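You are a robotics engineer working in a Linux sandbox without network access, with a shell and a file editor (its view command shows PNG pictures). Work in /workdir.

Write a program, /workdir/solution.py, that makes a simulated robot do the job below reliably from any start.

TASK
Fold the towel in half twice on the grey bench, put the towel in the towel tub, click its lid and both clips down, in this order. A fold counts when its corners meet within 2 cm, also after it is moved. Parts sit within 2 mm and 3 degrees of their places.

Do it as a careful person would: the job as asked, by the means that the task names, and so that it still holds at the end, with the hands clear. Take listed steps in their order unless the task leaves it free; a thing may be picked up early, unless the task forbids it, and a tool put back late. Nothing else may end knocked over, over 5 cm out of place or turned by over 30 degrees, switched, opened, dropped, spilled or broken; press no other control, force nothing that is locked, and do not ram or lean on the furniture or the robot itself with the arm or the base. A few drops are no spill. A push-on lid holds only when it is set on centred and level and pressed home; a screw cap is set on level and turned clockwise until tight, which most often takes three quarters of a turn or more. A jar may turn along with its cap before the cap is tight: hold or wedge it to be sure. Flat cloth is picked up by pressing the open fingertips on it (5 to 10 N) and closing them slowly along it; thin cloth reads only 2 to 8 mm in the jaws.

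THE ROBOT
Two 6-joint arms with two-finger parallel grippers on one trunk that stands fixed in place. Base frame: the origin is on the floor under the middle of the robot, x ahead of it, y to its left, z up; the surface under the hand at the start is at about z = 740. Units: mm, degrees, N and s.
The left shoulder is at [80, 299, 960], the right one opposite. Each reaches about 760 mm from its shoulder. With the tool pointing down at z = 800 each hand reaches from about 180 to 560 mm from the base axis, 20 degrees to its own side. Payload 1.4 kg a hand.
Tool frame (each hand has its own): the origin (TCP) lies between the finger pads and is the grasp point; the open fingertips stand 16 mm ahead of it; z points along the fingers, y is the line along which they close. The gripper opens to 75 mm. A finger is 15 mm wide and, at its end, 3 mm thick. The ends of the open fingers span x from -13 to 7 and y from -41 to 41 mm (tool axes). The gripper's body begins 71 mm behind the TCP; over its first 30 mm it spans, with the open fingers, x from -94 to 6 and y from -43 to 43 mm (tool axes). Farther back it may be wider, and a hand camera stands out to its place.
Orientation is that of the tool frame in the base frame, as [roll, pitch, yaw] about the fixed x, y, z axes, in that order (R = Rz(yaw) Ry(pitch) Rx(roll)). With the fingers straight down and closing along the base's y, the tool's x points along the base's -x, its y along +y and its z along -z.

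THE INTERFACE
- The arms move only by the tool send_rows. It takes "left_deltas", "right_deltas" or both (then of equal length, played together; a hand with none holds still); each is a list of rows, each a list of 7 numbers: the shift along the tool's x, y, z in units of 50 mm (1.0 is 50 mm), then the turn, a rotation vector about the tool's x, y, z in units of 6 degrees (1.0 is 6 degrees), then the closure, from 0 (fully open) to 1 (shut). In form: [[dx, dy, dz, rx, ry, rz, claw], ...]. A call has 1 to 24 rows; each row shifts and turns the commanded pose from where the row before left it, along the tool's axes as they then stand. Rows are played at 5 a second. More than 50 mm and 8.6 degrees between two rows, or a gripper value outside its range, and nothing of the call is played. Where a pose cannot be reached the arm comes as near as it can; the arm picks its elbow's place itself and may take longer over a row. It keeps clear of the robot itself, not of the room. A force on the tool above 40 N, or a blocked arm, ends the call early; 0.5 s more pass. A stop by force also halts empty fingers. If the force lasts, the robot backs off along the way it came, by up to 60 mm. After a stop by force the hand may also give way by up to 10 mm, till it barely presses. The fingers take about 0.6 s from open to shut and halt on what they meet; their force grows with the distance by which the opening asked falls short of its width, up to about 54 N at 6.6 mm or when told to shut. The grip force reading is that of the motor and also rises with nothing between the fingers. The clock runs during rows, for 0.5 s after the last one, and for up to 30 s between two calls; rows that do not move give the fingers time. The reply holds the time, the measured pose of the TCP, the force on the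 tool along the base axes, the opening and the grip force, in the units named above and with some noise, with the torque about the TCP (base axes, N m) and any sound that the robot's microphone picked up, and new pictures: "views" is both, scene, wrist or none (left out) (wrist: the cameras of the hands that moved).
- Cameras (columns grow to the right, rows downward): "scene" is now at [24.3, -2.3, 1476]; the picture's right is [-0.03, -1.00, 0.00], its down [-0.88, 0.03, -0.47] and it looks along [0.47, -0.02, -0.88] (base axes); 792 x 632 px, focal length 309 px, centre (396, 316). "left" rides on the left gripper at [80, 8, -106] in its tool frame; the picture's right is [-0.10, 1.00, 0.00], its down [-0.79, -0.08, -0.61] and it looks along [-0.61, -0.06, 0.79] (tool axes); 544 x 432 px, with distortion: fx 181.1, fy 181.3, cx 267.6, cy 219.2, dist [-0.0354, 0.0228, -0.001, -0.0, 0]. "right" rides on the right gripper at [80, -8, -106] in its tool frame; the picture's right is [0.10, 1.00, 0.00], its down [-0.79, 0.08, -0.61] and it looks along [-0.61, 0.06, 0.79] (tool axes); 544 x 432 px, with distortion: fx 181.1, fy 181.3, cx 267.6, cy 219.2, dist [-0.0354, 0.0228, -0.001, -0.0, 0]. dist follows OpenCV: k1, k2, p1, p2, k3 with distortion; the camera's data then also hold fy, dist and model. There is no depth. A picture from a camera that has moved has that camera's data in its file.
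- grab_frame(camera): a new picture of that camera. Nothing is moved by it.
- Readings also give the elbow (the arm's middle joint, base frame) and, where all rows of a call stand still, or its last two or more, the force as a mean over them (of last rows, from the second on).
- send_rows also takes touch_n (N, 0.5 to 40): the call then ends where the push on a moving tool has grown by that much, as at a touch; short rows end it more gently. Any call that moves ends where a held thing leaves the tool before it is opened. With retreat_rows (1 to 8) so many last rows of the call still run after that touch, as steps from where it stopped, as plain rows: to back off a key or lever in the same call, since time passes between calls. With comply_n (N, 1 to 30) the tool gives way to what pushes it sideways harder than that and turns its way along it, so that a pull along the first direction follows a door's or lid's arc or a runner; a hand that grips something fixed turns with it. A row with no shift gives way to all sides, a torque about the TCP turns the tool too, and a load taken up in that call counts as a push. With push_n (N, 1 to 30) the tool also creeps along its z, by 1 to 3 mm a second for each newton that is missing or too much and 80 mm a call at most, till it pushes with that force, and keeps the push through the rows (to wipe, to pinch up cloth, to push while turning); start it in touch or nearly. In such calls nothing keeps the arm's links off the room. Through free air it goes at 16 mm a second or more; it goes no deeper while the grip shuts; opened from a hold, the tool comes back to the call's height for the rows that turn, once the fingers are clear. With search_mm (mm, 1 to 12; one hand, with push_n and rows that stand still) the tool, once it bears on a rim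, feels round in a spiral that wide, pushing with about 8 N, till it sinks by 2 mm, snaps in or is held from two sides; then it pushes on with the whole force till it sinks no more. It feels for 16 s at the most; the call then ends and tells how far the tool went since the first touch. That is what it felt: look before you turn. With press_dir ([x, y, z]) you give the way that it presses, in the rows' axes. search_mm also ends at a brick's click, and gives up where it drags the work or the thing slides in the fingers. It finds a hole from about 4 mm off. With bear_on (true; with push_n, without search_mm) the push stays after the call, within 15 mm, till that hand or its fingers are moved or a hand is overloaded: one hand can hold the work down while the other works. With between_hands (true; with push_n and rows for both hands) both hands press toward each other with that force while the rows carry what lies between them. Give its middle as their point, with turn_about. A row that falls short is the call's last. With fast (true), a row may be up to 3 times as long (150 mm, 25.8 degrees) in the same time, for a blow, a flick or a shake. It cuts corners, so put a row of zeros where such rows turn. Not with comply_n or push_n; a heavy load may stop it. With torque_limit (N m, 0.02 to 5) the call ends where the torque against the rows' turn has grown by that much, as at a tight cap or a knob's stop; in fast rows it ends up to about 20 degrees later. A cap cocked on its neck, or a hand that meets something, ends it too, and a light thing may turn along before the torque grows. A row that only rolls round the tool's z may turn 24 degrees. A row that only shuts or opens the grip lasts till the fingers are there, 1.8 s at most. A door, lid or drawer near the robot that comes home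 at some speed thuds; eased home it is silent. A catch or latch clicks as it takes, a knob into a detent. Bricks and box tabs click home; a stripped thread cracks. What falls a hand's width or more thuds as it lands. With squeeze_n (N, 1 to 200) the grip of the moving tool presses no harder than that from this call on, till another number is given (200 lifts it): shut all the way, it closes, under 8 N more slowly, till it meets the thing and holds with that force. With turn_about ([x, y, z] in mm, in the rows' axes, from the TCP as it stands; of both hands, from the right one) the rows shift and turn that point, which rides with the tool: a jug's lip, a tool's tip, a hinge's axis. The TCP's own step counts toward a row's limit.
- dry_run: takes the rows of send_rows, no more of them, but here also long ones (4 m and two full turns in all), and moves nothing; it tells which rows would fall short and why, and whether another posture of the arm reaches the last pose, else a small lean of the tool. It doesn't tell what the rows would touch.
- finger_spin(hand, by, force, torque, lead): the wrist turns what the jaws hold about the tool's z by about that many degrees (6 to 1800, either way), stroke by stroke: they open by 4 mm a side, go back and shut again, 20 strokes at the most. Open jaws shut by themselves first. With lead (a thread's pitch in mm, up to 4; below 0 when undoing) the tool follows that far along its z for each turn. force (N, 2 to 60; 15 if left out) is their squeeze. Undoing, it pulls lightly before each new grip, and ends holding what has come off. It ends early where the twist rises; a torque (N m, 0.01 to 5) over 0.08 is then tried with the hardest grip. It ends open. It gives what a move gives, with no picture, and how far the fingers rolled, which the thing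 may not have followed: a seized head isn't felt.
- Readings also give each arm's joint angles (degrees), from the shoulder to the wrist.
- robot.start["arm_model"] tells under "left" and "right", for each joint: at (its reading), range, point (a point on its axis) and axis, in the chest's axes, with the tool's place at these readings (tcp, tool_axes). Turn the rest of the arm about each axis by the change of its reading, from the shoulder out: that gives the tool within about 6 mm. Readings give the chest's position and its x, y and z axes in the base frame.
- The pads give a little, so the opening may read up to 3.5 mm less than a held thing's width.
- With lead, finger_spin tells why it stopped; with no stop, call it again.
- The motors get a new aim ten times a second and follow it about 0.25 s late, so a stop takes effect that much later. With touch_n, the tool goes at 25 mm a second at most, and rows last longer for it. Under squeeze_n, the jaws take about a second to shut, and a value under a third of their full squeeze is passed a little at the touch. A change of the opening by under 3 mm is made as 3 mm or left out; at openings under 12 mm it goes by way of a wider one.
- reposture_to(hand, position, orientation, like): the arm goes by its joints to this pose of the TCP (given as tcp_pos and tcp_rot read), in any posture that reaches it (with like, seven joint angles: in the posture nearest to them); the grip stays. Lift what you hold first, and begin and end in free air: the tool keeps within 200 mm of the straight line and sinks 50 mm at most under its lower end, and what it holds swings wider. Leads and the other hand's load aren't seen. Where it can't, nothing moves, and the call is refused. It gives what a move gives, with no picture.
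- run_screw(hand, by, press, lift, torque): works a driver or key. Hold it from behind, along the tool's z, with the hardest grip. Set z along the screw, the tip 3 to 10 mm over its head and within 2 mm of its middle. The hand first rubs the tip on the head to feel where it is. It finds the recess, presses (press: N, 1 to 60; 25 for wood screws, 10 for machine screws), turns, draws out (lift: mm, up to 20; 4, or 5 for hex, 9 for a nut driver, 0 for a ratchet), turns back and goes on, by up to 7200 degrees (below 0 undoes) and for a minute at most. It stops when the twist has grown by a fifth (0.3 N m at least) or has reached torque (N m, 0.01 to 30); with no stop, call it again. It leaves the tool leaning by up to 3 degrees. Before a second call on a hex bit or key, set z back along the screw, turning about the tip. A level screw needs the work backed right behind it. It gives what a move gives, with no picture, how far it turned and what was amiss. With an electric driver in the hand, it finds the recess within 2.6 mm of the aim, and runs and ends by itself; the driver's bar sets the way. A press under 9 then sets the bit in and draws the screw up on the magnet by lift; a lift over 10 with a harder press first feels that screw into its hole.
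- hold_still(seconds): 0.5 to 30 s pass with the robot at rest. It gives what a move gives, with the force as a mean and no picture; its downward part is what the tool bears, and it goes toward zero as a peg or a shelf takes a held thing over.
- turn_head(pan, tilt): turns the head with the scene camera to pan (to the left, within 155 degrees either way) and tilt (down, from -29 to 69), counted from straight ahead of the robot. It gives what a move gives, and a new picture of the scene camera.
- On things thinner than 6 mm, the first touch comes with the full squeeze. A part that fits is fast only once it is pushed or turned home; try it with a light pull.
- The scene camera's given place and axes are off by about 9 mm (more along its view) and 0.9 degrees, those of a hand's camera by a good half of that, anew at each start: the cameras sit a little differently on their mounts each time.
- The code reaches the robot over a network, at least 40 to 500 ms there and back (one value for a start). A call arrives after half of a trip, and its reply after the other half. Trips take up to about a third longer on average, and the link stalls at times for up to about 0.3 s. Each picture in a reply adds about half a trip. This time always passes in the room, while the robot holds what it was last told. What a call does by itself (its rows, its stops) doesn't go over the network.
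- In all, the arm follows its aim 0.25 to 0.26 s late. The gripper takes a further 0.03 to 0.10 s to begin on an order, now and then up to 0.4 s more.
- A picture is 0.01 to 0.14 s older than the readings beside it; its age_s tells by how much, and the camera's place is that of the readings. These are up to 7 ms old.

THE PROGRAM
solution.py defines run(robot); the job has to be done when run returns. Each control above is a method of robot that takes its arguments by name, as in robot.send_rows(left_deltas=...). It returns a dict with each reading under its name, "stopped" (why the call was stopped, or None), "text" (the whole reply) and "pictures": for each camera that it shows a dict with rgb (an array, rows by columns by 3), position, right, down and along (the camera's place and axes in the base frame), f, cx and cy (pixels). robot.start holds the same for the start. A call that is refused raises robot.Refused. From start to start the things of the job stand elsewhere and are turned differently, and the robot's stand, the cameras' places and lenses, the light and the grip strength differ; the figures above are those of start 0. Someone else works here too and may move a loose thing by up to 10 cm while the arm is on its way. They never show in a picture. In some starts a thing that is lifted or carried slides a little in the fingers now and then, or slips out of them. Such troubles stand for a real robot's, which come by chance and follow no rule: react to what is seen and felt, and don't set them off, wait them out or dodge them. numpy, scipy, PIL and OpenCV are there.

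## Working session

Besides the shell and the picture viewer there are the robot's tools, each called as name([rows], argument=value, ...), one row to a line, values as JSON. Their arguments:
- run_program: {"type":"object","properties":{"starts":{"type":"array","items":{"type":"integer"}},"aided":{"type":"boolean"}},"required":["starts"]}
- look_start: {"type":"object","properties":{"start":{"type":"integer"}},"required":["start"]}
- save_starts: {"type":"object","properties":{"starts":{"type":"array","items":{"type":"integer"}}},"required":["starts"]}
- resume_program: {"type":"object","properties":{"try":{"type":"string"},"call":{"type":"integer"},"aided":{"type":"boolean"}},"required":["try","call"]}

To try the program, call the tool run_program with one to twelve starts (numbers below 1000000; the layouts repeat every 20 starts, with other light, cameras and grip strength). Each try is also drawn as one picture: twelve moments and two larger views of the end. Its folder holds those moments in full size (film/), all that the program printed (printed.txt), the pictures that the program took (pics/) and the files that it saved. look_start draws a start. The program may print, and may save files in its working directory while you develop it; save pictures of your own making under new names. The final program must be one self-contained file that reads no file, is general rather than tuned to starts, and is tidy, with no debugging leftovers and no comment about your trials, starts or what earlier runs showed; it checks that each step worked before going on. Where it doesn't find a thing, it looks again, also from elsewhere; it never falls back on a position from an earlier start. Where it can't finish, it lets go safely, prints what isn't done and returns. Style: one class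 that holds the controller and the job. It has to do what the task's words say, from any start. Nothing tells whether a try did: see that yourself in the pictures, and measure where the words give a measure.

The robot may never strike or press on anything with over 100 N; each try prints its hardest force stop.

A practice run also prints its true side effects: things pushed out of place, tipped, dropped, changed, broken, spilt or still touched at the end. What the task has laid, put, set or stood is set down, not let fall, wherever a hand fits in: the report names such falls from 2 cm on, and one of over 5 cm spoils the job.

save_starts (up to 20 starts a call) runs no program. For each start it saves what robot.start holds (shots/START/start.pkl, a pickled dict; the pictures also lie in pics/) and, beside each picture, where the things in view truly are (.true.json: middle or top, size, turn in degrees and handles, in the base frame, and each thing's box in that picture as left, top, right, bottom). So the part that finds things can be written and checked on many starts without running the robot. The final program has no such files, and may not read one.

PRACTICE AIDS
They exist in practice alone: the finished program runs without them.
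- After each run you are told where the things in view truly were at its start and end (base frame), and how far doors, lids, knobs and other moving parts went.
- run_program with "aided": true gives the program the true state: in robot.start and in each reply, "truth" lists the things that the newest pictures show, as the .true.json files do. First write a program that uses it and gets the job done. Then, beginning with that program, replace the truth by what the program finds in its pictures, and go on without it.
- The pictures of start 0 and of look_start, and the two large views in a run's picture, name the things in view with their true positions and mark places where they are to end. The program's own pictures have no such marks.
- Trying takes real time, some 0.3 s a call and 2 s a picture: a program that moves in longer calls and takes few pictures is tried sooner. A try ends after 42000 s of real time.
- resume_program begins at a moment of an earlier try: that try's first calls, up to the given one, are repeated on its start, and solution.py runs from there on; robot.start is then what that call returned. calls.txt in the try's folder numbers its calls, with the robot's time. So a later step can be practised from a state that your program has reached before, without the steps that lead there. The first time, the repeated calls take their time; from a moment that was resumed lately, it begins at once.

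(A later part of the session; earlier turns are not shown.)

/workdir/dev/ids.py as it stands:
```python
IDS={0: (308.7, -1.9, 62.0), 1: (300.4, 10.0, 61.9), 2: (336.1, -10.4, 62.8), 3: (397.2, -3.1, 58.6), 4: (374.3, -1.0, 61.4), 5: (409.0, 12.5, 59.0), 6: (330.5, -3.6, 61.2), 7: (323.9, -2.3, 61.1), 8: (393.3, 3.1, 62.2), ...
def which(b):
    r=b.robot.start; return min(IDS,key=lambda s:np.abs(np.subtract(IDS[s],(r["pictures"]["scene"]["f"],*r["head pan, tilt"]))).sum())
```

View /workdir/runs/034_start123/film.png

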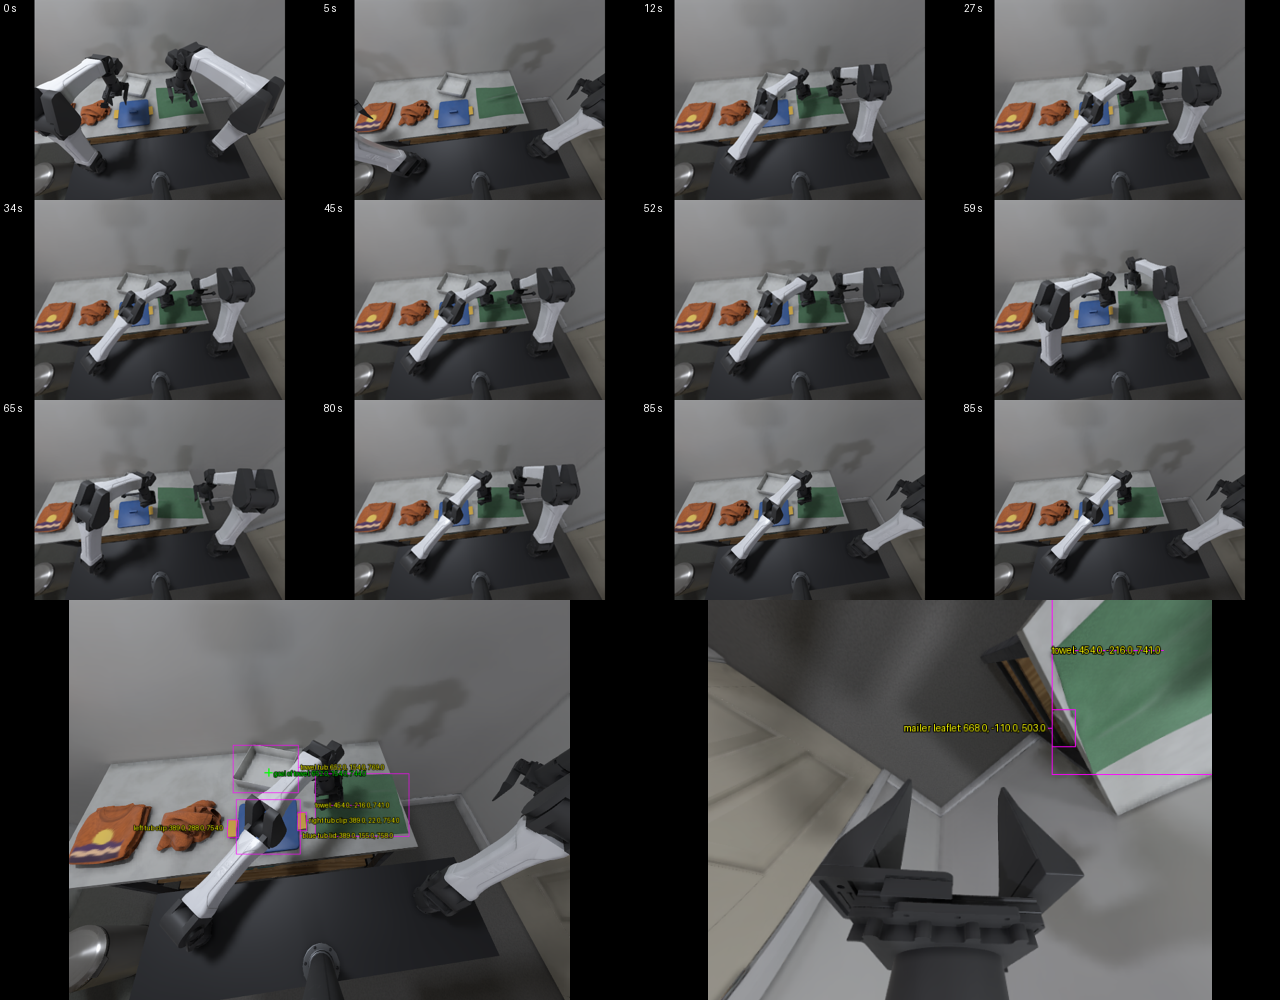

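```bash
cd /workdir/dev && wc -l core.py job.py && cat mk.sh && cat core.py
```

```text
  584 core.py
  634 job.py
 1218 total
cd /workdir/dev
if [ -z "$1" ]; then cat core.py job.py > ../solution.py; else cat core.py job.py dbg.py arm0.py ids.py $@ > ../solution.py; fi; python3 -m py_compile ../solution.py; date
"""Fold the towel twice, put it in its tub, and close the tub's lid and both clips."""
import re

import cv2
import numpy as np
from scipy import ndimage
from scipy.linalg import block_diag
from scipy.spatial.transform import Rotation

HANDS = ("left", "right")
SIDE = {"left": 1, "right": -1}
X, Y, Z = np.eye(3)
DOWN = np.diag([-1.0, 1.0, -1.0])
NO_FORCE = np.zeros(3)

# The robot. Lengths are in mm, angles in degrees, forces in N.
JOINTS = [0, 1, 3, 4, 5, 6]
STIFFNESS = np.array([80, 80, 80, 10, 10, 10]) * 1000 * np.pi / 180
LEAST_BEND = (-180, -180, 22, -180, 10, -180)
TIP = 16.0
FULL_OPENING = 75.0
EMPTY = 0.8
NEAREST = 295.0
CAMERA_MOUNT = {"left": (79.53, 7.81, -105.61), "right": (79.56, -7.79, -106.62)}
# Edges of the left gripper that its camera sees: the jaw they ride on, and their ends (tool frame, open).
GRIPPER_EDGES = np.array([
    (-1, 6.4, -44.4, -10.8, 6.4, -62.2, -54.0), (-1, -8.0, -37.4, 12.0, -53.7, -39.9, -39.5),
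    (-1, 6.2, -40.4, 12.9, 6.2, -43.7, -5.5), (-1, -1.9, -62.2, -62.0, -36.4, -62.4, -61.8),
    (1, 6.2, 43.0, -7.1, 6.0, 59.1, -45.8), (1, -4.9, 37.3, 15.6, -45.5, 39.3, -30.1),
    (1, 6.1, 40.8, 11.7, 6.1, 44.4, -8.8), (1, 4.7, 61.7, -50.8, 4.2, 62.2, -64.6),
    (1, 6.9, 24.9, -64.0, 6.8, 6.5, -64.0), (0, -0.7, -17.9, -70.4, -0.9, 0.0, -70.4),
    (0, -22.7, -36.9, -85.7, -44.8, -36.9, -85.7), (0, -28.5, 36.8, -85.8, -70.0, 37.0, -85.6)])

# The things of the job.
BENCH = 740.0
BENCH_THICKNESS = 29.0
TOWEL = (295.0, 358.0)
LID_SIZE = (234.0, 218.0, 16.0)
LID_PROFILE = ((0, 2), (0, 10), (1, 12), (3, 13))
HANDLE_GRIP = 21.0
CLIP_PIVOT = (119.0, 10.0)
CLIP_END = (154.0, 35.0)
SEAT = 49.0
TUB_RIM = (223.0, 207.0, 11.5)
TUB_WALL = 3.0
TUB_HEIGHT = 58.0

# How the towel is handled.
TOWEL_REACH = 410.0
PINCH_INSET = 39.0
PINCH_OPENING = 40.0
PINCH_FORCE = 8.0
PLEAT = 1.5
SLIDE_FORCE = 4.0
PACKET_LENGTH = 175.0
OVERHANG = 18.0
HEM_SQUEEZE = 8
LAYER_CREEP = 4.5  # how far the upper half draws back on the lower as the towel is laid in the tub
# By the number of layers: how far ahead of their middle the hems are gripped, and what the jaws may then read.
HEM_GRIP = {2: -10.0, 4: 17.0}
THICKNESS = {2: (2.65, 5.0), 4: (3.85, 7.5)}

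# What is estimated from the pictures, with how far each figure may be off before any is seen.
ARM_DOUBT = (1.0, 1.5, 2.0, 2.0, 1.5, 2.5, 0.5, 0.5, 0.5, 0.5)
DOUBTS = {"scene": (10, 10, 14, 1, 1, 1), "left": ARM_DOUBT, "right": ARM_DOUBT,
          "lid": (40, 40, 0.1, 0.05, 0.05, 8), "tub": (40, 40, 8)}
JOINT_PLAY = 0.2


def unit(v):
    v = np.asarray(v, float)
    return v / (np.linalg.norm(v, axis=-1, keepdims=True) + 1e-12)


def turned(vector):
    """The rotation matrix of a rotation vector in degrees."""
    return cv2.Rodrigues(np.radians(np.asarray(vector, float)))[0]


def turn_of(matrix):
    """The rotation vector, in degrees, of a rotation matrix."""
    return np.degrees(Rotation.from_matrix(matrix).as_rotvec())


def heading(v):
    return np.degrees(np.arctan2(v[1], v[0]))


def toward(angle):
    return np.array([np.cos(np.radians(angle)), np.sin(np.radians(angle)), 0.0])


def wrapped(angle, period):
    return (angle + period / 2) % period - period / 2


def facing(yaw=0.0, tilt=0.0, roll=0.0):
    """Fingers down, swung forward by tilt and to the left by roll, with the whole hand turned by yaw."""
    return turned(Z * yaw) @ turned(X * roll) @ turned(Y * -tilt) @ DOWN


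def over(point, height):
    return np.array([point[0], point[1], BENCH + height])


def rounded_rectangle(length, width, radius, per_side=24):
    """Points round a rounded rectangle, and their outward normals."""
    points, normals = [], []
    for k in range(4):
        a, b = (length, width) if k % 2 == 0 else (width, length)
        quarter = turned(Z * 90 * k)
        for t in np.linspace(-1, 1, per_side):
            points.append(quarter @ [a / 2, t * (b / 2 - radius), 0])
            normals.append(quarter @ X)
        for angle in (18, 36, 54, 72):
            points.append(quarter @ ([a / 2 - radius, b / 2 - radius, 0] + radius * toward(angle)))
            normals.append(quarter @ toward(angle))
    return np.array(points), np.array(normals)


def project(cam, points):
    local = (np.asarray(points, float) - cam["p"]) @ cam["R"]
    depth = np.maximum(local[..., 2], 1.0)
    x, y = local[..., 0] / depth, local[..., 1] / depth
    k1, k2, p1, p2, _ = cam["D"]
    r = x * x + y * y
    gain = 1 + k1 * r + k2 * r * r
    u = x * gain + 2 * p1 * x * y + p2 * (r + 2 * x * x)
    v = y * gain + p1 * (r + 2 * y * y) + 2 * p2 * x * y
    return np.stack([u, v], -1) * np.diag(cam["K"])[:2] + cam["K"][:2, 2]


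def on_plane(cam, pixels, z):
    """Where the rays through these pixels meet the level plane at z."""
    flat = cv2.undistortPointsIter(np.asarray(pixels, float).reshape(-1, 1, 2), cam["K"], cam["D"],
                                   None, None, (3, 30, 1e-6)).reshape(-1, 2)
    rays = np.c_[flat, np.ones(len(flat))] @ cam["R"].T
    return cam["p"] + rays * ((z - cam["p"][2]) / np.minimum(rays[:, 2], -0.01))[:, None]


def sample(image, pixels):
    if image.ndim == 3:
        return np.stack([sample(image[..., k], pixels) for k in range(3)], -1)
    return ndimage.map_coordinates(image, [pixels[..., 1], pixels[..., 0]], order=1, mode="nearest")


def in_picture(cam, pixels, margin=4):
    size = np.array(cam["image"].shape[1::-1])
    return ((pixels > margin) & (pixels < size - 1 - margin)).all(-1)


def white_balanced(rgb):
    """The picture with its grey parts made neutral and brought to a brightness of about 128."""
    image = rgb.astype(np.float32)
    some = image[::3, ::3].reshape(-1, 3)
    level = some.mean(1)
    grey = some[(level > 60) & (some.max(1) < 250) & (np.ptp(some, axis=1) < 0.25 * level)]
    if len(grey) < 100:
        return image
    cast = np.median(grey / grey.mean(1, keepdims=True), 0)
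    return image / cast * np.float32(128 / np.median(grey))


def tint(colours, name):
    """How much of the named colour each pixel has; over 1 where it plainly has it."""
    r, g, b = np.moveaxis(colours + 4, -1, 0)
    if name == "green":
        return np.minimum((g / r - 1) / 0.2, (g / b - 1) / 0.1)
    if name == "blue":
        return np.minimum(np.minimum((b / r - 1) / 0.4, (b / g - 1) / 0.2), (b - r) / 18)
    return np.minimum(np.minimum((g / b - 1) / 0.4, (g / r - 0.6) / 0.08), r / g)


def patches(view, colour):
    """The pixels round each sizeable patch of this colour, anticlockwise, the largest patch first."""
    mask = (tint(cv2.GaussianBlur(view["image"], (0, 0), 0.8), colour) > 1).astype(np.uint8)
    mask = cv2.morphologyEx(mask, cv2.MORPH_OPEN, np.ones((3, 3), np.uint8))
    found = sorted(cv2.findContours(mask, cv2.RETR_EXTERNAL, cv2.CHAIN_APPROX_NONE)[0], key=cv2.contourArea)[::-1]
    return [patch[:, 0] for patch in found if cv2.contourArea(patch) > max(150, cv2.contourArea(found[0]) / 12)]


def area(outline):
    return cv2.contourArea(np.float32(outline[:, :2]))


def extent(outline, origin, yaw, lane):
    """How far an outline reaches from the origin, backward and forward along yaw, within a lane this wide."""
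    local = (outline - origin) @ turned(Z * yaw)
    inside = local[np.abs(local[:, 1]) < lane / 2, 0]
    return (inside.min(), inside.max()) if len(inside) else (np.nan, np.nan)


def corners_of(outline, yaw):
    """The near right, far right, far left and near left corner of an outline, looking along yaw."""
    return outline[(outline @ np.transpose([toward(yaw + a) for a in (-135, -45, 45, 135)])).argmax(0)]


def box_round(outline):
    """The middle, the turn, and the two sizes of the smallest rectangle round an outline."""
    turn = wrapped(cv2.minAreaRect(np.float32(outline[:, :2]))[2], 90)
    local = outline @ turned(Z * turn)
    return turned(Z * turn) @ (local.min(0) + local.max(0)) / 2, turn, np.ptp(local, axis=0)[:2]


def peak(strength, offsets, border):
    """The offset of each row's highest value, between samples, and that value (0 where it is no peak)."""
    j = strength[:, border:-border].argmax(1) + border
    before, top, after = (strength[np.arange(len(j)), j + k] for k in (-1, 0, 1))
    shift = np.clip(0.5 * (before - after) / (before - 2 * top + after - 1e-9), -1, 1)
    return offsets[j] + shift * (offsets[1] - offsets[0]), top * (top >= np.maximum(before, after))


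def across(cam, points, tangents):
    """The pixels of points on an outline that runs anticlockwise, and its outward normals in the picture."""
    pixels = project(cam, points)
    along = unit(project(cam, points + tangents) - pixels)
    return pixels, along[:, ::-1] * [-1, 1]


def colour_edges(cam, pixels, normals, reach, colour):
    """Where, along each normal, the colour gives way to the grey of bench, wall or tub."""
    offsets = np.arange(-reach - 3, reach + 3.1, 0.5)
    strips = sample(cam["image"], pixels[:, None] + normals[:, None] * offsets[:, None])
    chroma = strips @ {"blue": (-1, 0, 1), "green": (-0.6, 1, -0.4), "yellow": (0.5, 0.5, -1)}[colour]
    offset, strength = peak(-ndimage.gaussian_filter1d(chroma, 1.6, axis=1, order=1), offsets, 6)
    found = pixels + normals * offset[:, None]
    inner, outer = sample(cam["image"], found - 3 * normals), sample(cam["image"], found + 3.5 * normals)
    grey = (np.ptp(outer, axis=1) < 0.2 * outer.mean(1)) & (outer.mean(1) > 60)
    return found, (strength > 0) & (tint(inner, colour) > 1) & grey & in_picture(cam, found)


def pale_rims(cam, pixels, normals, reach, widths):
    """Where, along each normal, a pale line of about this width in pixels stands out.

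    Close by, one of its edges will do, since it merges with a brightly lit floor or bench behind it."""
    offsets = np.arange(-reach - 2, reach + 2.1, 0.5)
    grey = cv2.GaussianBlur(cam["image"].min(2), (0, 0), 0.6)

    def shades(offsets):
        return [sample(grey, pixels[:, None] + normals[:, None] * (offsets + k * (widths[:, None] / 2 + 1.5))[..., None])
                for k in (-1, 0, 1)]

    before, middle, after = shades(offsets)
    line, strength = peak(ndimage.gaussian_filter1d(middle - np.maximum(before, after), 1, axis=1), offsets, 4)
    merged = np.maximum(before, after) > 0.9 * np.median(middle.max(1))
    edge, slope = peak(np.abs(ndimage.gaussian_filter1d(middle, 1, axis=1, order=1)) * merged, offsets, 2)
    before, _, after = shades(edge[:, None])
    found = pixels + normals * np.where(strength > 4, line, edge + np.sign(after - before)[:, 0] * (widths / 2 + 0.2))[:, None]
    return found, ((strength > 4) | (slope > 3) & (reach < 5)) & (sample(grey, found) > 90) & in_picture(cam, found)


def robust_step(misses, x, active, prior, information, tolerance):
    """One linearised, outlier-proof least-squares step; gives the new x, its information, and the misses."""
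    r = misses(x)
    slopes = np.zeros((len(r), len(x)))
    for k in active:
        slopes[:, k] = (misses(x + 1e-3 * (np.arange(len(x)) == k)) - r) / 1e-3
    step = np.zeros(len(x))
    for width in tolerance * np.array([8, 4, 2, 1.5, 1, 1, 1]):
        weighted = slopes.T / (1 + ((r + slopes @ step) / width) ** 2) ** 2
        total = weighted @ slopes + information
        step = -np.linalg.solve(total, weighted @ r + information @ (x - prior))
    return x + step, total, r + slopes @ step


class TowelPacker:
    """The controller and the job. Poses are those of the fingertips, where they truly are."""

    def __init__(self, robot):
        self.robot = robot
        self.reply = robot.start
        chest = np.array(robot.start["chest position"], float)
        self.arms = {}
        for hand in HANDS:
            model = robot.start["arm_model"][hand]
            axes = turned(turn_of(np.array(model["tool_axes"]).T))
            self.arms[hand] = dict(
                at=np.array(model["at"])[JOINTS], range=np.array(model["range"])[JOINTS],
                points=np.array(model["point"])[JOINTS] + chest, axes=unit(model["axis"])[JOINTS],
                tip=model["tcp"] + chest + TIP * axes[:, 2], R=axes)
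        ends = np.cumsum([len(d) for d in DOUBTS.values()])
        self.slots = {name: np.arange(end - len(DOUBTS[name]), end) for name, end in zip(DOUBTS, ends)}
        self.state = np.zeros(ends[-1])
        self.covariance = np.diag(np.concatenate(list(DOUBTS.values())) ** 2.0)
        self.mounts, self.sent, self.aim = {}, {}, {}
        self.heard = ""
        self.tracing = self.bench = self.homes = self.grip = self.held = None
        self.sides, self.layers = {}, 1
        self.hems = self.hem_tilt = self.drape = None
        for hand in HANDS:
            self.take_over(hand, robot.start[hand + "_opening"])

    # ---- Kinematics ----

    def forward(self, hand, q):
        """The fingertips' pose at these joint angles, with each joint's point and axis."""
        arm = self.arms[hand]
        R, shift, points, axes = np.eye(3), np.zeros(3), [], []
        for point, axis, angle in zip(arm["points"], arm["axes"], q - arm["at"]):
            points.append(R @ point + shift)
            axes.append(R @ axis)
            R = R @ turned(axis * angle)
            shift = points[-1] - R @ point
        return R @ arm["tip"] + shift, R @ arm["R"], np.array(points), np.array(axes)

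    def inverse(self, hand, p, R, q):
        """The joint angles near q that give this pose, and by how much they miss it; the hand's lean gives way first."""
        low, high = np.maximum(self.arms[hand]["range"][:, 0] + 3, LEAST_BEND), self.arms[hand]["range"][:, 1] - 3
        for _ in range(40):
            now, axes_now, points, axes = self.forward(hand, q)
            miss = np.r_[p - now, 70 * np.radians(turn_of(R @ axes_now.T))]
            slopes = np.vstack([np.cross(axes, now - points).T, 70 * axes.T])
            for _ in range(2):
                step = np.degrees(np.linalg.solve(slopes.T @ slopes + 9 * np.eye(6), slopes.T @ miss))
                slopes[:, ((q <= low) & (step < 0)) | ((q >= high) & (step > 0))] = 0
            if np.abs(step).max() < 0.005:
                break
            q = np.clip(q + step * min(1, 20 / np.abs(step).max()), low, high)
        return q, np.linalg.norm(miss)

    def read_pose(self, hand):
        R = Rotation.from_euler("xyz", self.reply[hand + "_tcp_rot"], degrees=True).as_matrix()
        return self.reply[hand + "_tcp_pos"] + TIP * R[:, 2], R

    def joints(self, hand):
        return self.inverse(hand, *self.read_pose(hand), np.array(self.reply[hand + "_joint angles"])[JOINTS])[0]

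    def joint_errors(self, hand, q, state):
        """True joint angles less the read ones: an offset each, and a sag under the arm's weight."""
        tip, R, points, axes = self.forward(hand, q)
        levers = -np.cross(axes, tip - R @ [40, 0, 120] - points)[1:5, 2] / [300, 300, 100, 100]
        figures = state[self.slots[hand]]
        return figures[:6] + np.r_[0, figures[6:] * levers, 0]

    def pose(self, hand):
        q = self.joints(hand)
        return self.forward(hand, q + self.joint_errors(hand, q, self.state))[:2]

    # ---- Motion ----

    def take_over(self, hand, opening):
        """Go on from where the hand is, as the robot does at the start and after a stop."""
        self.sent[hand] = self.read_pose(hand)
        p, R = self.pose(hand)
        self.aim[hand] = dict(p=p, R=R, opening=opening, force=NO_FORCE)

    def order(self, hand, aim, q):
        """The pose to ask for so that the soft arm stands at the aim and pushes with the aim's force."""
        q, _ = self.inverse(hand, aim["p"], aim["R"], q)
        tip, _, points, axes = self.forward(hand, q)
        wound = np.cross(axes, tip - points) @ aim["force"] / STIFFNESS
        return self.forward(hand, q - self.joint_errors(hand, q, self.state) + wound)[:2], q

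    def move(self, step=30.0, turn=7.0, hold=0, squeeze=None, **paths):
        """Lead the named hands through their waypoints; what a waypoint leaves out stays.

        Gives False where a hand loses what it holds on the way, or presses too hard."""
        paths = {hand: path if isinstance(path, list) else [path] for hand, path in paths.items()}
        aims = [{hand: self.aim[hand] for hand in paths}]
        for k in range(max(map(len, paths.values()))):
            old = aims[-1]
            new = {hand: {**old[hand], **path[min(k, len(path) - 1)]} for hand, path in paths.items()}
            turns = {hand: turn_of(new[hand]["R"] @ old[hand]["R"].T) for hand in paths}
            count = int(np.ceil(max(max(np.linalg.norm(new[h]["p"] - old[h]["p"]) / step,
                                        np.linalg.norm(new[h]["force"] - old[h]["force"]) / 2.0,
                                        np.linalg.norm(turns[h]) / turn, 1) for h in paths) - 1e-6))
            for t in np.arange(1, count + 1) / count:
                aims.append({h: {key: turned(turns[h] * t) @ value if key == "R" else value + (new[h][key] - value) * t
                                 for key, value in old[h].items()} for h in paths})
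        aims = aims[1:] + aims[-1:] * hold
        while aims:
            played = self.play(aims[:24], dict(squeeze_n=squeeze) if squeeze else {})
            if "left the tool" in self.reply["text"]:
                if min(map(self.opening, paths)) < EMPTY:
                    return False
            elif self.reply["stopped"]:
                if any(aim["force"].any() for aim in aims[played - 1].values()):
                    return False
                raise RuntimeError(f"the arm was stopped: {self.reply['stopped']}")
            aims = aims[played:] or aims[-1:] * bool(self.reply["stopped"])
        return True

    def play(self, aims, options):
        """Send one call's worth of aims. Gives how many of them were played."""
        rows = {}
        for hand in aims[0]:
            q, rows[hand + "_deltas"] = self.joints(hand), []
            p, R = self.sent[hand]
            for aim in aims:
                (to_p, to_R), q = self.order(hand, aim[hand], q)
                shift, turn = R.T @ (to_p - TIP * to_R[:, 2] - p) + TIP * Z, turn_of(R.T @ to_R)
                part = 1 / max(1, np.linalg.norm(shift) / 49.5, np.linalg.norm(turn) / 8.5)
                claw = np.clip(1 - aim[hand]["opening"] / FULL_OPENING, 0, 1)
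                rows[hand + "_deltas"].append(np.r_[shift * part / 50, turn * part / 6, claw].tolist())
                tcp, R = p + R @ (shift * part - TIP * Z), R @ turned(turn * part)
                p = tcp + TIP * R[:, 2]
            self.sent[hand], self.aim[hand] = (p, R), aims[-1][hand]
        self.reply = self.robot.send_rows(**rows, **options)
        self.heard += " ".join(re.findall(r"heard.*", self.reply["text"]))
        cut = re.search(r"(?:stopped in|out of reach.*?) row (\d+)", self.reply["text"])
        if self.reply["stopped"]:
            self.sent = {hand: self.read_pose(hand) for hand in HANDS}
        if cut or self.reply["stopped"]:
            for hand in aims[0]:
                self.take_over(hand, self.aim[hand]["opening"])
        return max(1, int(cut[1])) if cut else len(aims)

    def opening(self, hand):
        return self.reply[hand + "_opening"]

    def reaches(self, hand, p, R):
        q, miss = self.inverse(hand, p, R, np.array([0, 30, 80, 60, 90, 0.0]))
        return miss < 0.5 and q[2] > 34 and abs(q[3]) < 78 and 15 < q[4] < 165 and abs(q[5]) < 110

    def attitude(self, hand, points, yaw, tilt=0, roll=0):
        """The hand's axes, tilted as little more than asked as it takes to reach all these points."""
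        for more in range(0, 60, 3):
            R = facing(yaw, tilt + more, roll)
            if all(self.reaches(hand, p, R) for p in points):
                return R
        raise RuntimeError(f"the {hand} hand cannot reach {np.round(points[0])}")

    def waypoint(self, hand, p, yaw, tilt=0, roll=0):
        return dict(p=p, R=self.attitude(hand, [p], yaw, tilt, roll), force=NO_FORCE)

    def travel(self, **goals):
        """Go to these waypoints over everything that stands on the bench, and come to rest."""
        paths = {}
        for hand, goal in goals.items():
            start = self.aim[hand]["p"]
            level = max(start[2], goal["p"][2], BENCH + min(130, np.linalg.norm(goal["p"] - start)))
            paths[hand] = [dict(p=np.r_[start[:2], min(level, BENCH + 130)] if start[2] < BENCH + 130 else start),
                           {**goal, "p": np.r_[goal["p"][:2], min(level, goal["p"][2] + 70)]}, goal]
        self.move(45, 8, hold=2, **paths)

    def park(self, *hands):
        self.travel(**{hand: dict(p=np.array([260, 560 * SIDE[hand], 980.0]), R=facing(50 * SIDE[hand])) for hand in hands})

    def release(self, *hands, opening=FULL_OPENING, lift=80):
        """Stop pressing, open the jaws, and rise."""
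        self.move(25, hold=1, **{hand: [dict(force=NO_FORCE), dict(opening=opening), {}, dict(p=self.aim[hand]["p"] + Z * lift)]
                                 for hand in hands})

    # ---- Cameras ----

    def view(self, name, picture=None):
        """A picture of the named camera, a new one unless it is given, with what is needed to place it."""
        picture = picture or self.robot.grab_frame(camera=name)["pictures"][name]
        K = np.array([[picture["f"], 0, picture["cx"]], [0, picture.get("fy", picture["f"]), picture["cy"]], [0, 0, 1]])
        R = turned(turn_of(np.array([picture["right"], picture["down"], picture["along"]]).T))
        view = dict(name=name, K=K, D=np.array(picture.get("dist", [0] * 5), float), R=R,
                    p=np.array(picture["position"], float), image=white_balanced(picture["rgb"]))
        if name in HANDS:
            view.update(q=self.joints(name), play=np.zeros(6))
            if name not in self.mounts:
                self.find_mount(view)
        return view

    def camera(self, view, state=None):
        """The view, placed where its camera truly was."""
        state = np.r_[self.state, view.get("play", np.zeros(6))] if state is None else state
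        name = view["name"]
        if name == "scene":
            error = state[self.slots[name]]
            return {**view, "p": view["p"] + view["R"] @ error[:3], "R": view["R"] @ turned(error[3:])}
        p, R = self.forward(name, view["q"] + self.joint_errors(name, view["q"], state) + state[-6:])[:2]
        return {**view, "p": p + R @ self.mounts[name][0], "R": R @ self.mounts[name][1]}

    def find_mount(self, view):
        """Find how a hand's camera sits on it from the edges of the gripper in its picture."""
        hand = view["name"]
        R, p = self.read_pose(hand)[1].T @ view["R"], np.array(CAMERA_MOUNT[hand])
        jaws = GRIPPER_EDGES[:, :1] * Y * (self.reply[hand + "_opening"] - FULL_OPENING) / 2
        mirror = (1, 1, 1) if hand == "left" else (1, -1, 1)
        first, last = (GRIPPER_EDGES[:, 1:4] + jaws) * mirror, (GRIPPER_EDGES[:, 4:] + jaws) * mirror
        points, tangents = np.linspace(first, last, 7).reshape(-1, 3), np.tile(unit(last - first), (7, 1))
        image = np.sqrt(view["image"] * 255)

        def placed(x):
            return {**view, "p": p + x[:3], "R": turned(x[3:]) @ R}

        normals = across(placed(np.zeros(6)), points, tangents)[1]
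        down, right = np.gradient(cv2.GaussianBlur(image, (0, 0), 1.5), axis=(0, 1))
        shifts = np.stack(np.meshgrid(*[np.arange(-14.4, 14.5, 1.2)] * 3), -1).reshape(-1, 3)
        pixels = np.rint(project(placed(np.zeros(6)), points - shifts[:, None])).astype(int)
        u, v = np.moveaxis(np.clip(pixels, 0, np.array(image.shape[1::-1]) - 1), -1, 0)
        contrast = np.linalg.norm(right[v, u] * normals[:, :1] + down[v, u] * normals[:, 1:], axis=-1)
        x = np.r_[shifts[np.minimum(contrast, 15).sum(1).argmax()], 0, 0, 0]
        for reach in (4, 3, 2, 1.5):
            pixels, normals = across(placed(x), points, tangents)
            offsets = np.arange(-reach - 2, reach + 2.1, 0.5)
            strips = sample(image, pixels[:, None] + normals[:, None] * offsets[:, None])
            slope = np.linalg.norm(ndimage.gaussian_filter1d(strips, 1.6, axis=1, order=1), axis=-1)
            offset, strength = peak(slope, offsets, 4)
            x = robust_step(lambda x: (((project(placed(x), points) - pixels) * normals).sum(1) - offset)[strength > 3] * 2,
                            x, range(6), 0, np.diag(np.array([4, 4, 4, 0.35, 0.35, 0.35]) ** -2.0), reach)[0]
        self.mounts[hand] = (placed(x)["p"] - TIP * Z, placed(x)["R"])

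    def outlines(self, view, colour, height):
        """The outlines of the patches of this colour, laid on the plane so high over the bench."""
        return [on_plane(self.camera(view), patch, BENCH + height) for patch in patches(view, colour)]

    # ---- The estimate of cameras, arms and things ----

    def suppose(self, name, value, doubt=None):
        """Forget what was known of a thing, and start again from a rough place."""
        slot = self.slots[name]
        self.state[slot] = value
        self.covariance[slot, :] = self.covariance[:, slot] = 0
        self.covariance[slot, slot] = np.square(doubt or DOUBTS[name])

    def lid_pose(self, state=None):
        """The middle of the lid's underside, and its axes, of which x runs from clip to clip."""
        x, y, height, roll, pitch, yaw = (self.state if state is None else state)[self.slots["lid"]]
        return over((x, y), height), turned((roll, pitch, 0)) @ turned(Z * yaw)

    def lid_edges(self, cam, state, reach):
        ring, outward = rounded_rectangle(*LID_SIZE)
        rings = np.array([ring - outward * inset + Z * height for inset, height in LID_PROFILE])
        p, R = self.lid_pose(state)
        normals = across(cam, rings[0] @ R.T + p, np.cross(Z, outward) @ R.T)[1]
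        outermost = (project(cam, rings @ R.T + p) * normals).sum(2).argmax(0)
        local = rings[outermost, np.arange(len(ring))]

        def model(state):
            p, R = self.lid_pose(state)
            return local @ R.T + p

        return model, normals, *colour_edges(cam, project(cam, model(state)), normals, reach, "blue"), 1.0

    def tub_pose(self, state=None):
        """The middle of the tub's rim, and its axes, of which x runs from catch to catch."""
        x, y, yaw = (self.state if state is None else state)[self.slots["tub"]]
        return over((x, y), TUB_HEIGHT), turned(Z * yaw)

    def tub_edges(self, cam, state, reach):
        ring, outward = rounded_rectangle(*TUB_RIM)

        def model(state, local=ring):
            p, R = self.tub_pose(state)
            return local @ R.T + p

        pixels, normals = across(cam, model(state), np.cross(Z, outward) @ self.tub_pose(state)[1].T)
        widths = np.abs(((project(cam, model(state, ring + TUB_WALL * outward)) - pixels) * normals).sum(1))
        return model, normals, *pale_rims(cam, pixels, normals, reach, widths), 1.0

    def towel_edges(self, cam, state, reach):
        view, traced, normals = self.tracing

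        def model(state, pixels=traced):
            return on_plane(self.camera(view, state), pixels, BENCH + 1.5)

        pixels, normals = across(cam, model(state), model(state, traced + normals[:, ::-1] * [1, -1]) - model(state))
        return model, normals, *colour_edges(cam, pixels, normals, reach, "green"), 3.0

    def refine(self, view, things, reaches, enough=0.2):
        """Fit the things' outlines to a picture. Where enough of one fits, learn from it and give that share, else 0."""
        prior = np.r_[self.state, np.zeros(6)]
        information = block_diag(np.linalg.inv(self.covariance), np.eye(6) / JOINT_PLAY ** 2)
        active = np.concatenate([slot for name, slot in self.slots.items() if name in ("scene", view["name"], *things)]
                                + [len(self.state) + np.arange(6)])
        state = prior
        for reach in reaches:
            cam, parts = self.camera(view, state), []
            for name in things:
                model, normals, found, good, roughness = getattr(self, name + "_edges")(cam, state, reach)
                points = model(state)
                per_mm = np.linalg.norm([((project(cam, points + axis) - project(cam, points)) * normals).sum(1)
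                                         for axis in (X, Y, Z)], axis=0)
                parts.append((model, good, found[good], (normals / np.hypot(1.0, roughness * per_mm)[:, None])[good]))

            def misses(state):
                cam = self.camera(view, state)
                return np.concatenate([((project(cam, model(state)[good]) - found) * scaled).sum(1)
                                       for model, good, found, scaled in parts])

            state, total, rest = robust_step(misses, state, active, prior, information, max(reach / 4, 0.8))
        rests = np.split(rest, np.cumsum([part[1].sum() for part in parts]))
        share = max((np.abs(r) < 0.7).sum() / len(part[1]) for r, part in zip(rests, parts))
        if share < enough:
            return 0
        self.state, view["play"] = state[:-6], state[-6:]
        self.covariance = np.linalg.inv(total)[:-6, :-6]
        return share
```

```bash
cd /workdir/dev && cat n2.py v1.py; ls -t | head -30
```

```text
# new second fold: spreads and offsets of the upper half (ahead = toward the corners, out = toward the hems)
import sys,re,glob,pickle,numpy as np
from scipy.spatial.distance import pdist
print('start lie | F1 | folded spread (side out) | turned | in tub | end | grips z/opening | slides')
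for b in sys.argv[1:]:
  for d in sorted(glob.glob(f'/workdir/runs/{b}_start*'),key=lambda d:int(d.split('start')[1])):
    s=int(d.split('start')[1]); L=pickle.load(open(d+'/log.pkl','rb'))[0]; txt=open(d+'/log.txt').read()
    def T(i,n='towel'): return next(x for _,_,r in L[i::-1] for x in r.get('truth') or [] if x['name']==n)
    def I(n): return [int(m) for m in re.findall(r'#(\d+) t\d+ r\d+ %s '%n,txt)]
    if not I('second_fold'): print(s,'-'); continue
    along=s%20 in(5,6,7,8,11,13,14,15); c=np.array(T(I('first_fold')[-1])['own_corners']); k=I('second_fold')[-1]
    o='%4d %s | %2d %2d'%(s,'xa'[along],np.linalg.norm(c[0]-c[1]),np.linalg.norm(c[2]-c[3]))
    for i,M in zip([k,*[i for i in I('slide_folded') if i>k][-1:],*I('lay_packet')[-1:]],(((-1,0),(0,1)),((1,0),(0,-1)),((0,1),(-1,0)) if along else ((1,0),(0,-1)))):
        c=np.array(T(i)['own_corners']); h=np.array(M)@(c[0]+c[1]-c[2]-c[3])[:2]/2; o+=' | %2d (%3.0f %3.0f)'%(pdist(c).max(),*h)
    t=T(len(L)-1); o+=' | %2d top %d'%(pdist(np.array(t['own_corners'])).max(),t['top_z']-740)
    o+=' | '+' '.join('%.0f/%s'%(float(z),w) for z,w in re.findall(r'take_hems +r\(\S+ \S+ (\S+)\) e\d+ o(\S+)',txt) if float(w)<20 and float(z)<17)
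    print(o,'|',sum(i<k for i in I('slide_folded'))//2,sum(i>k for i in I('slide_folded'))//2,'pinches',len(re.findall(r'see_pinch \(left \(.*\) \d\.\d',txt)))
def variant(b):
    Exp.EXTRA={'lay_packet':['right']}
n2.py
job_034.py
core_034.py
mock.py
dbg.py
core.py
job.py
t_f2.py
f7.py
job_032.py
core_032.py
bm.py
f6.py
st.py
t_pat.py
clean_030.py
job_029.py
core_029.py
off.py
g6.py
g5.py
g4.py
scenes.pkl
g3.py
g2.py
g1.py
job_028.py
core_028.py
mv2.py
v6.py
```

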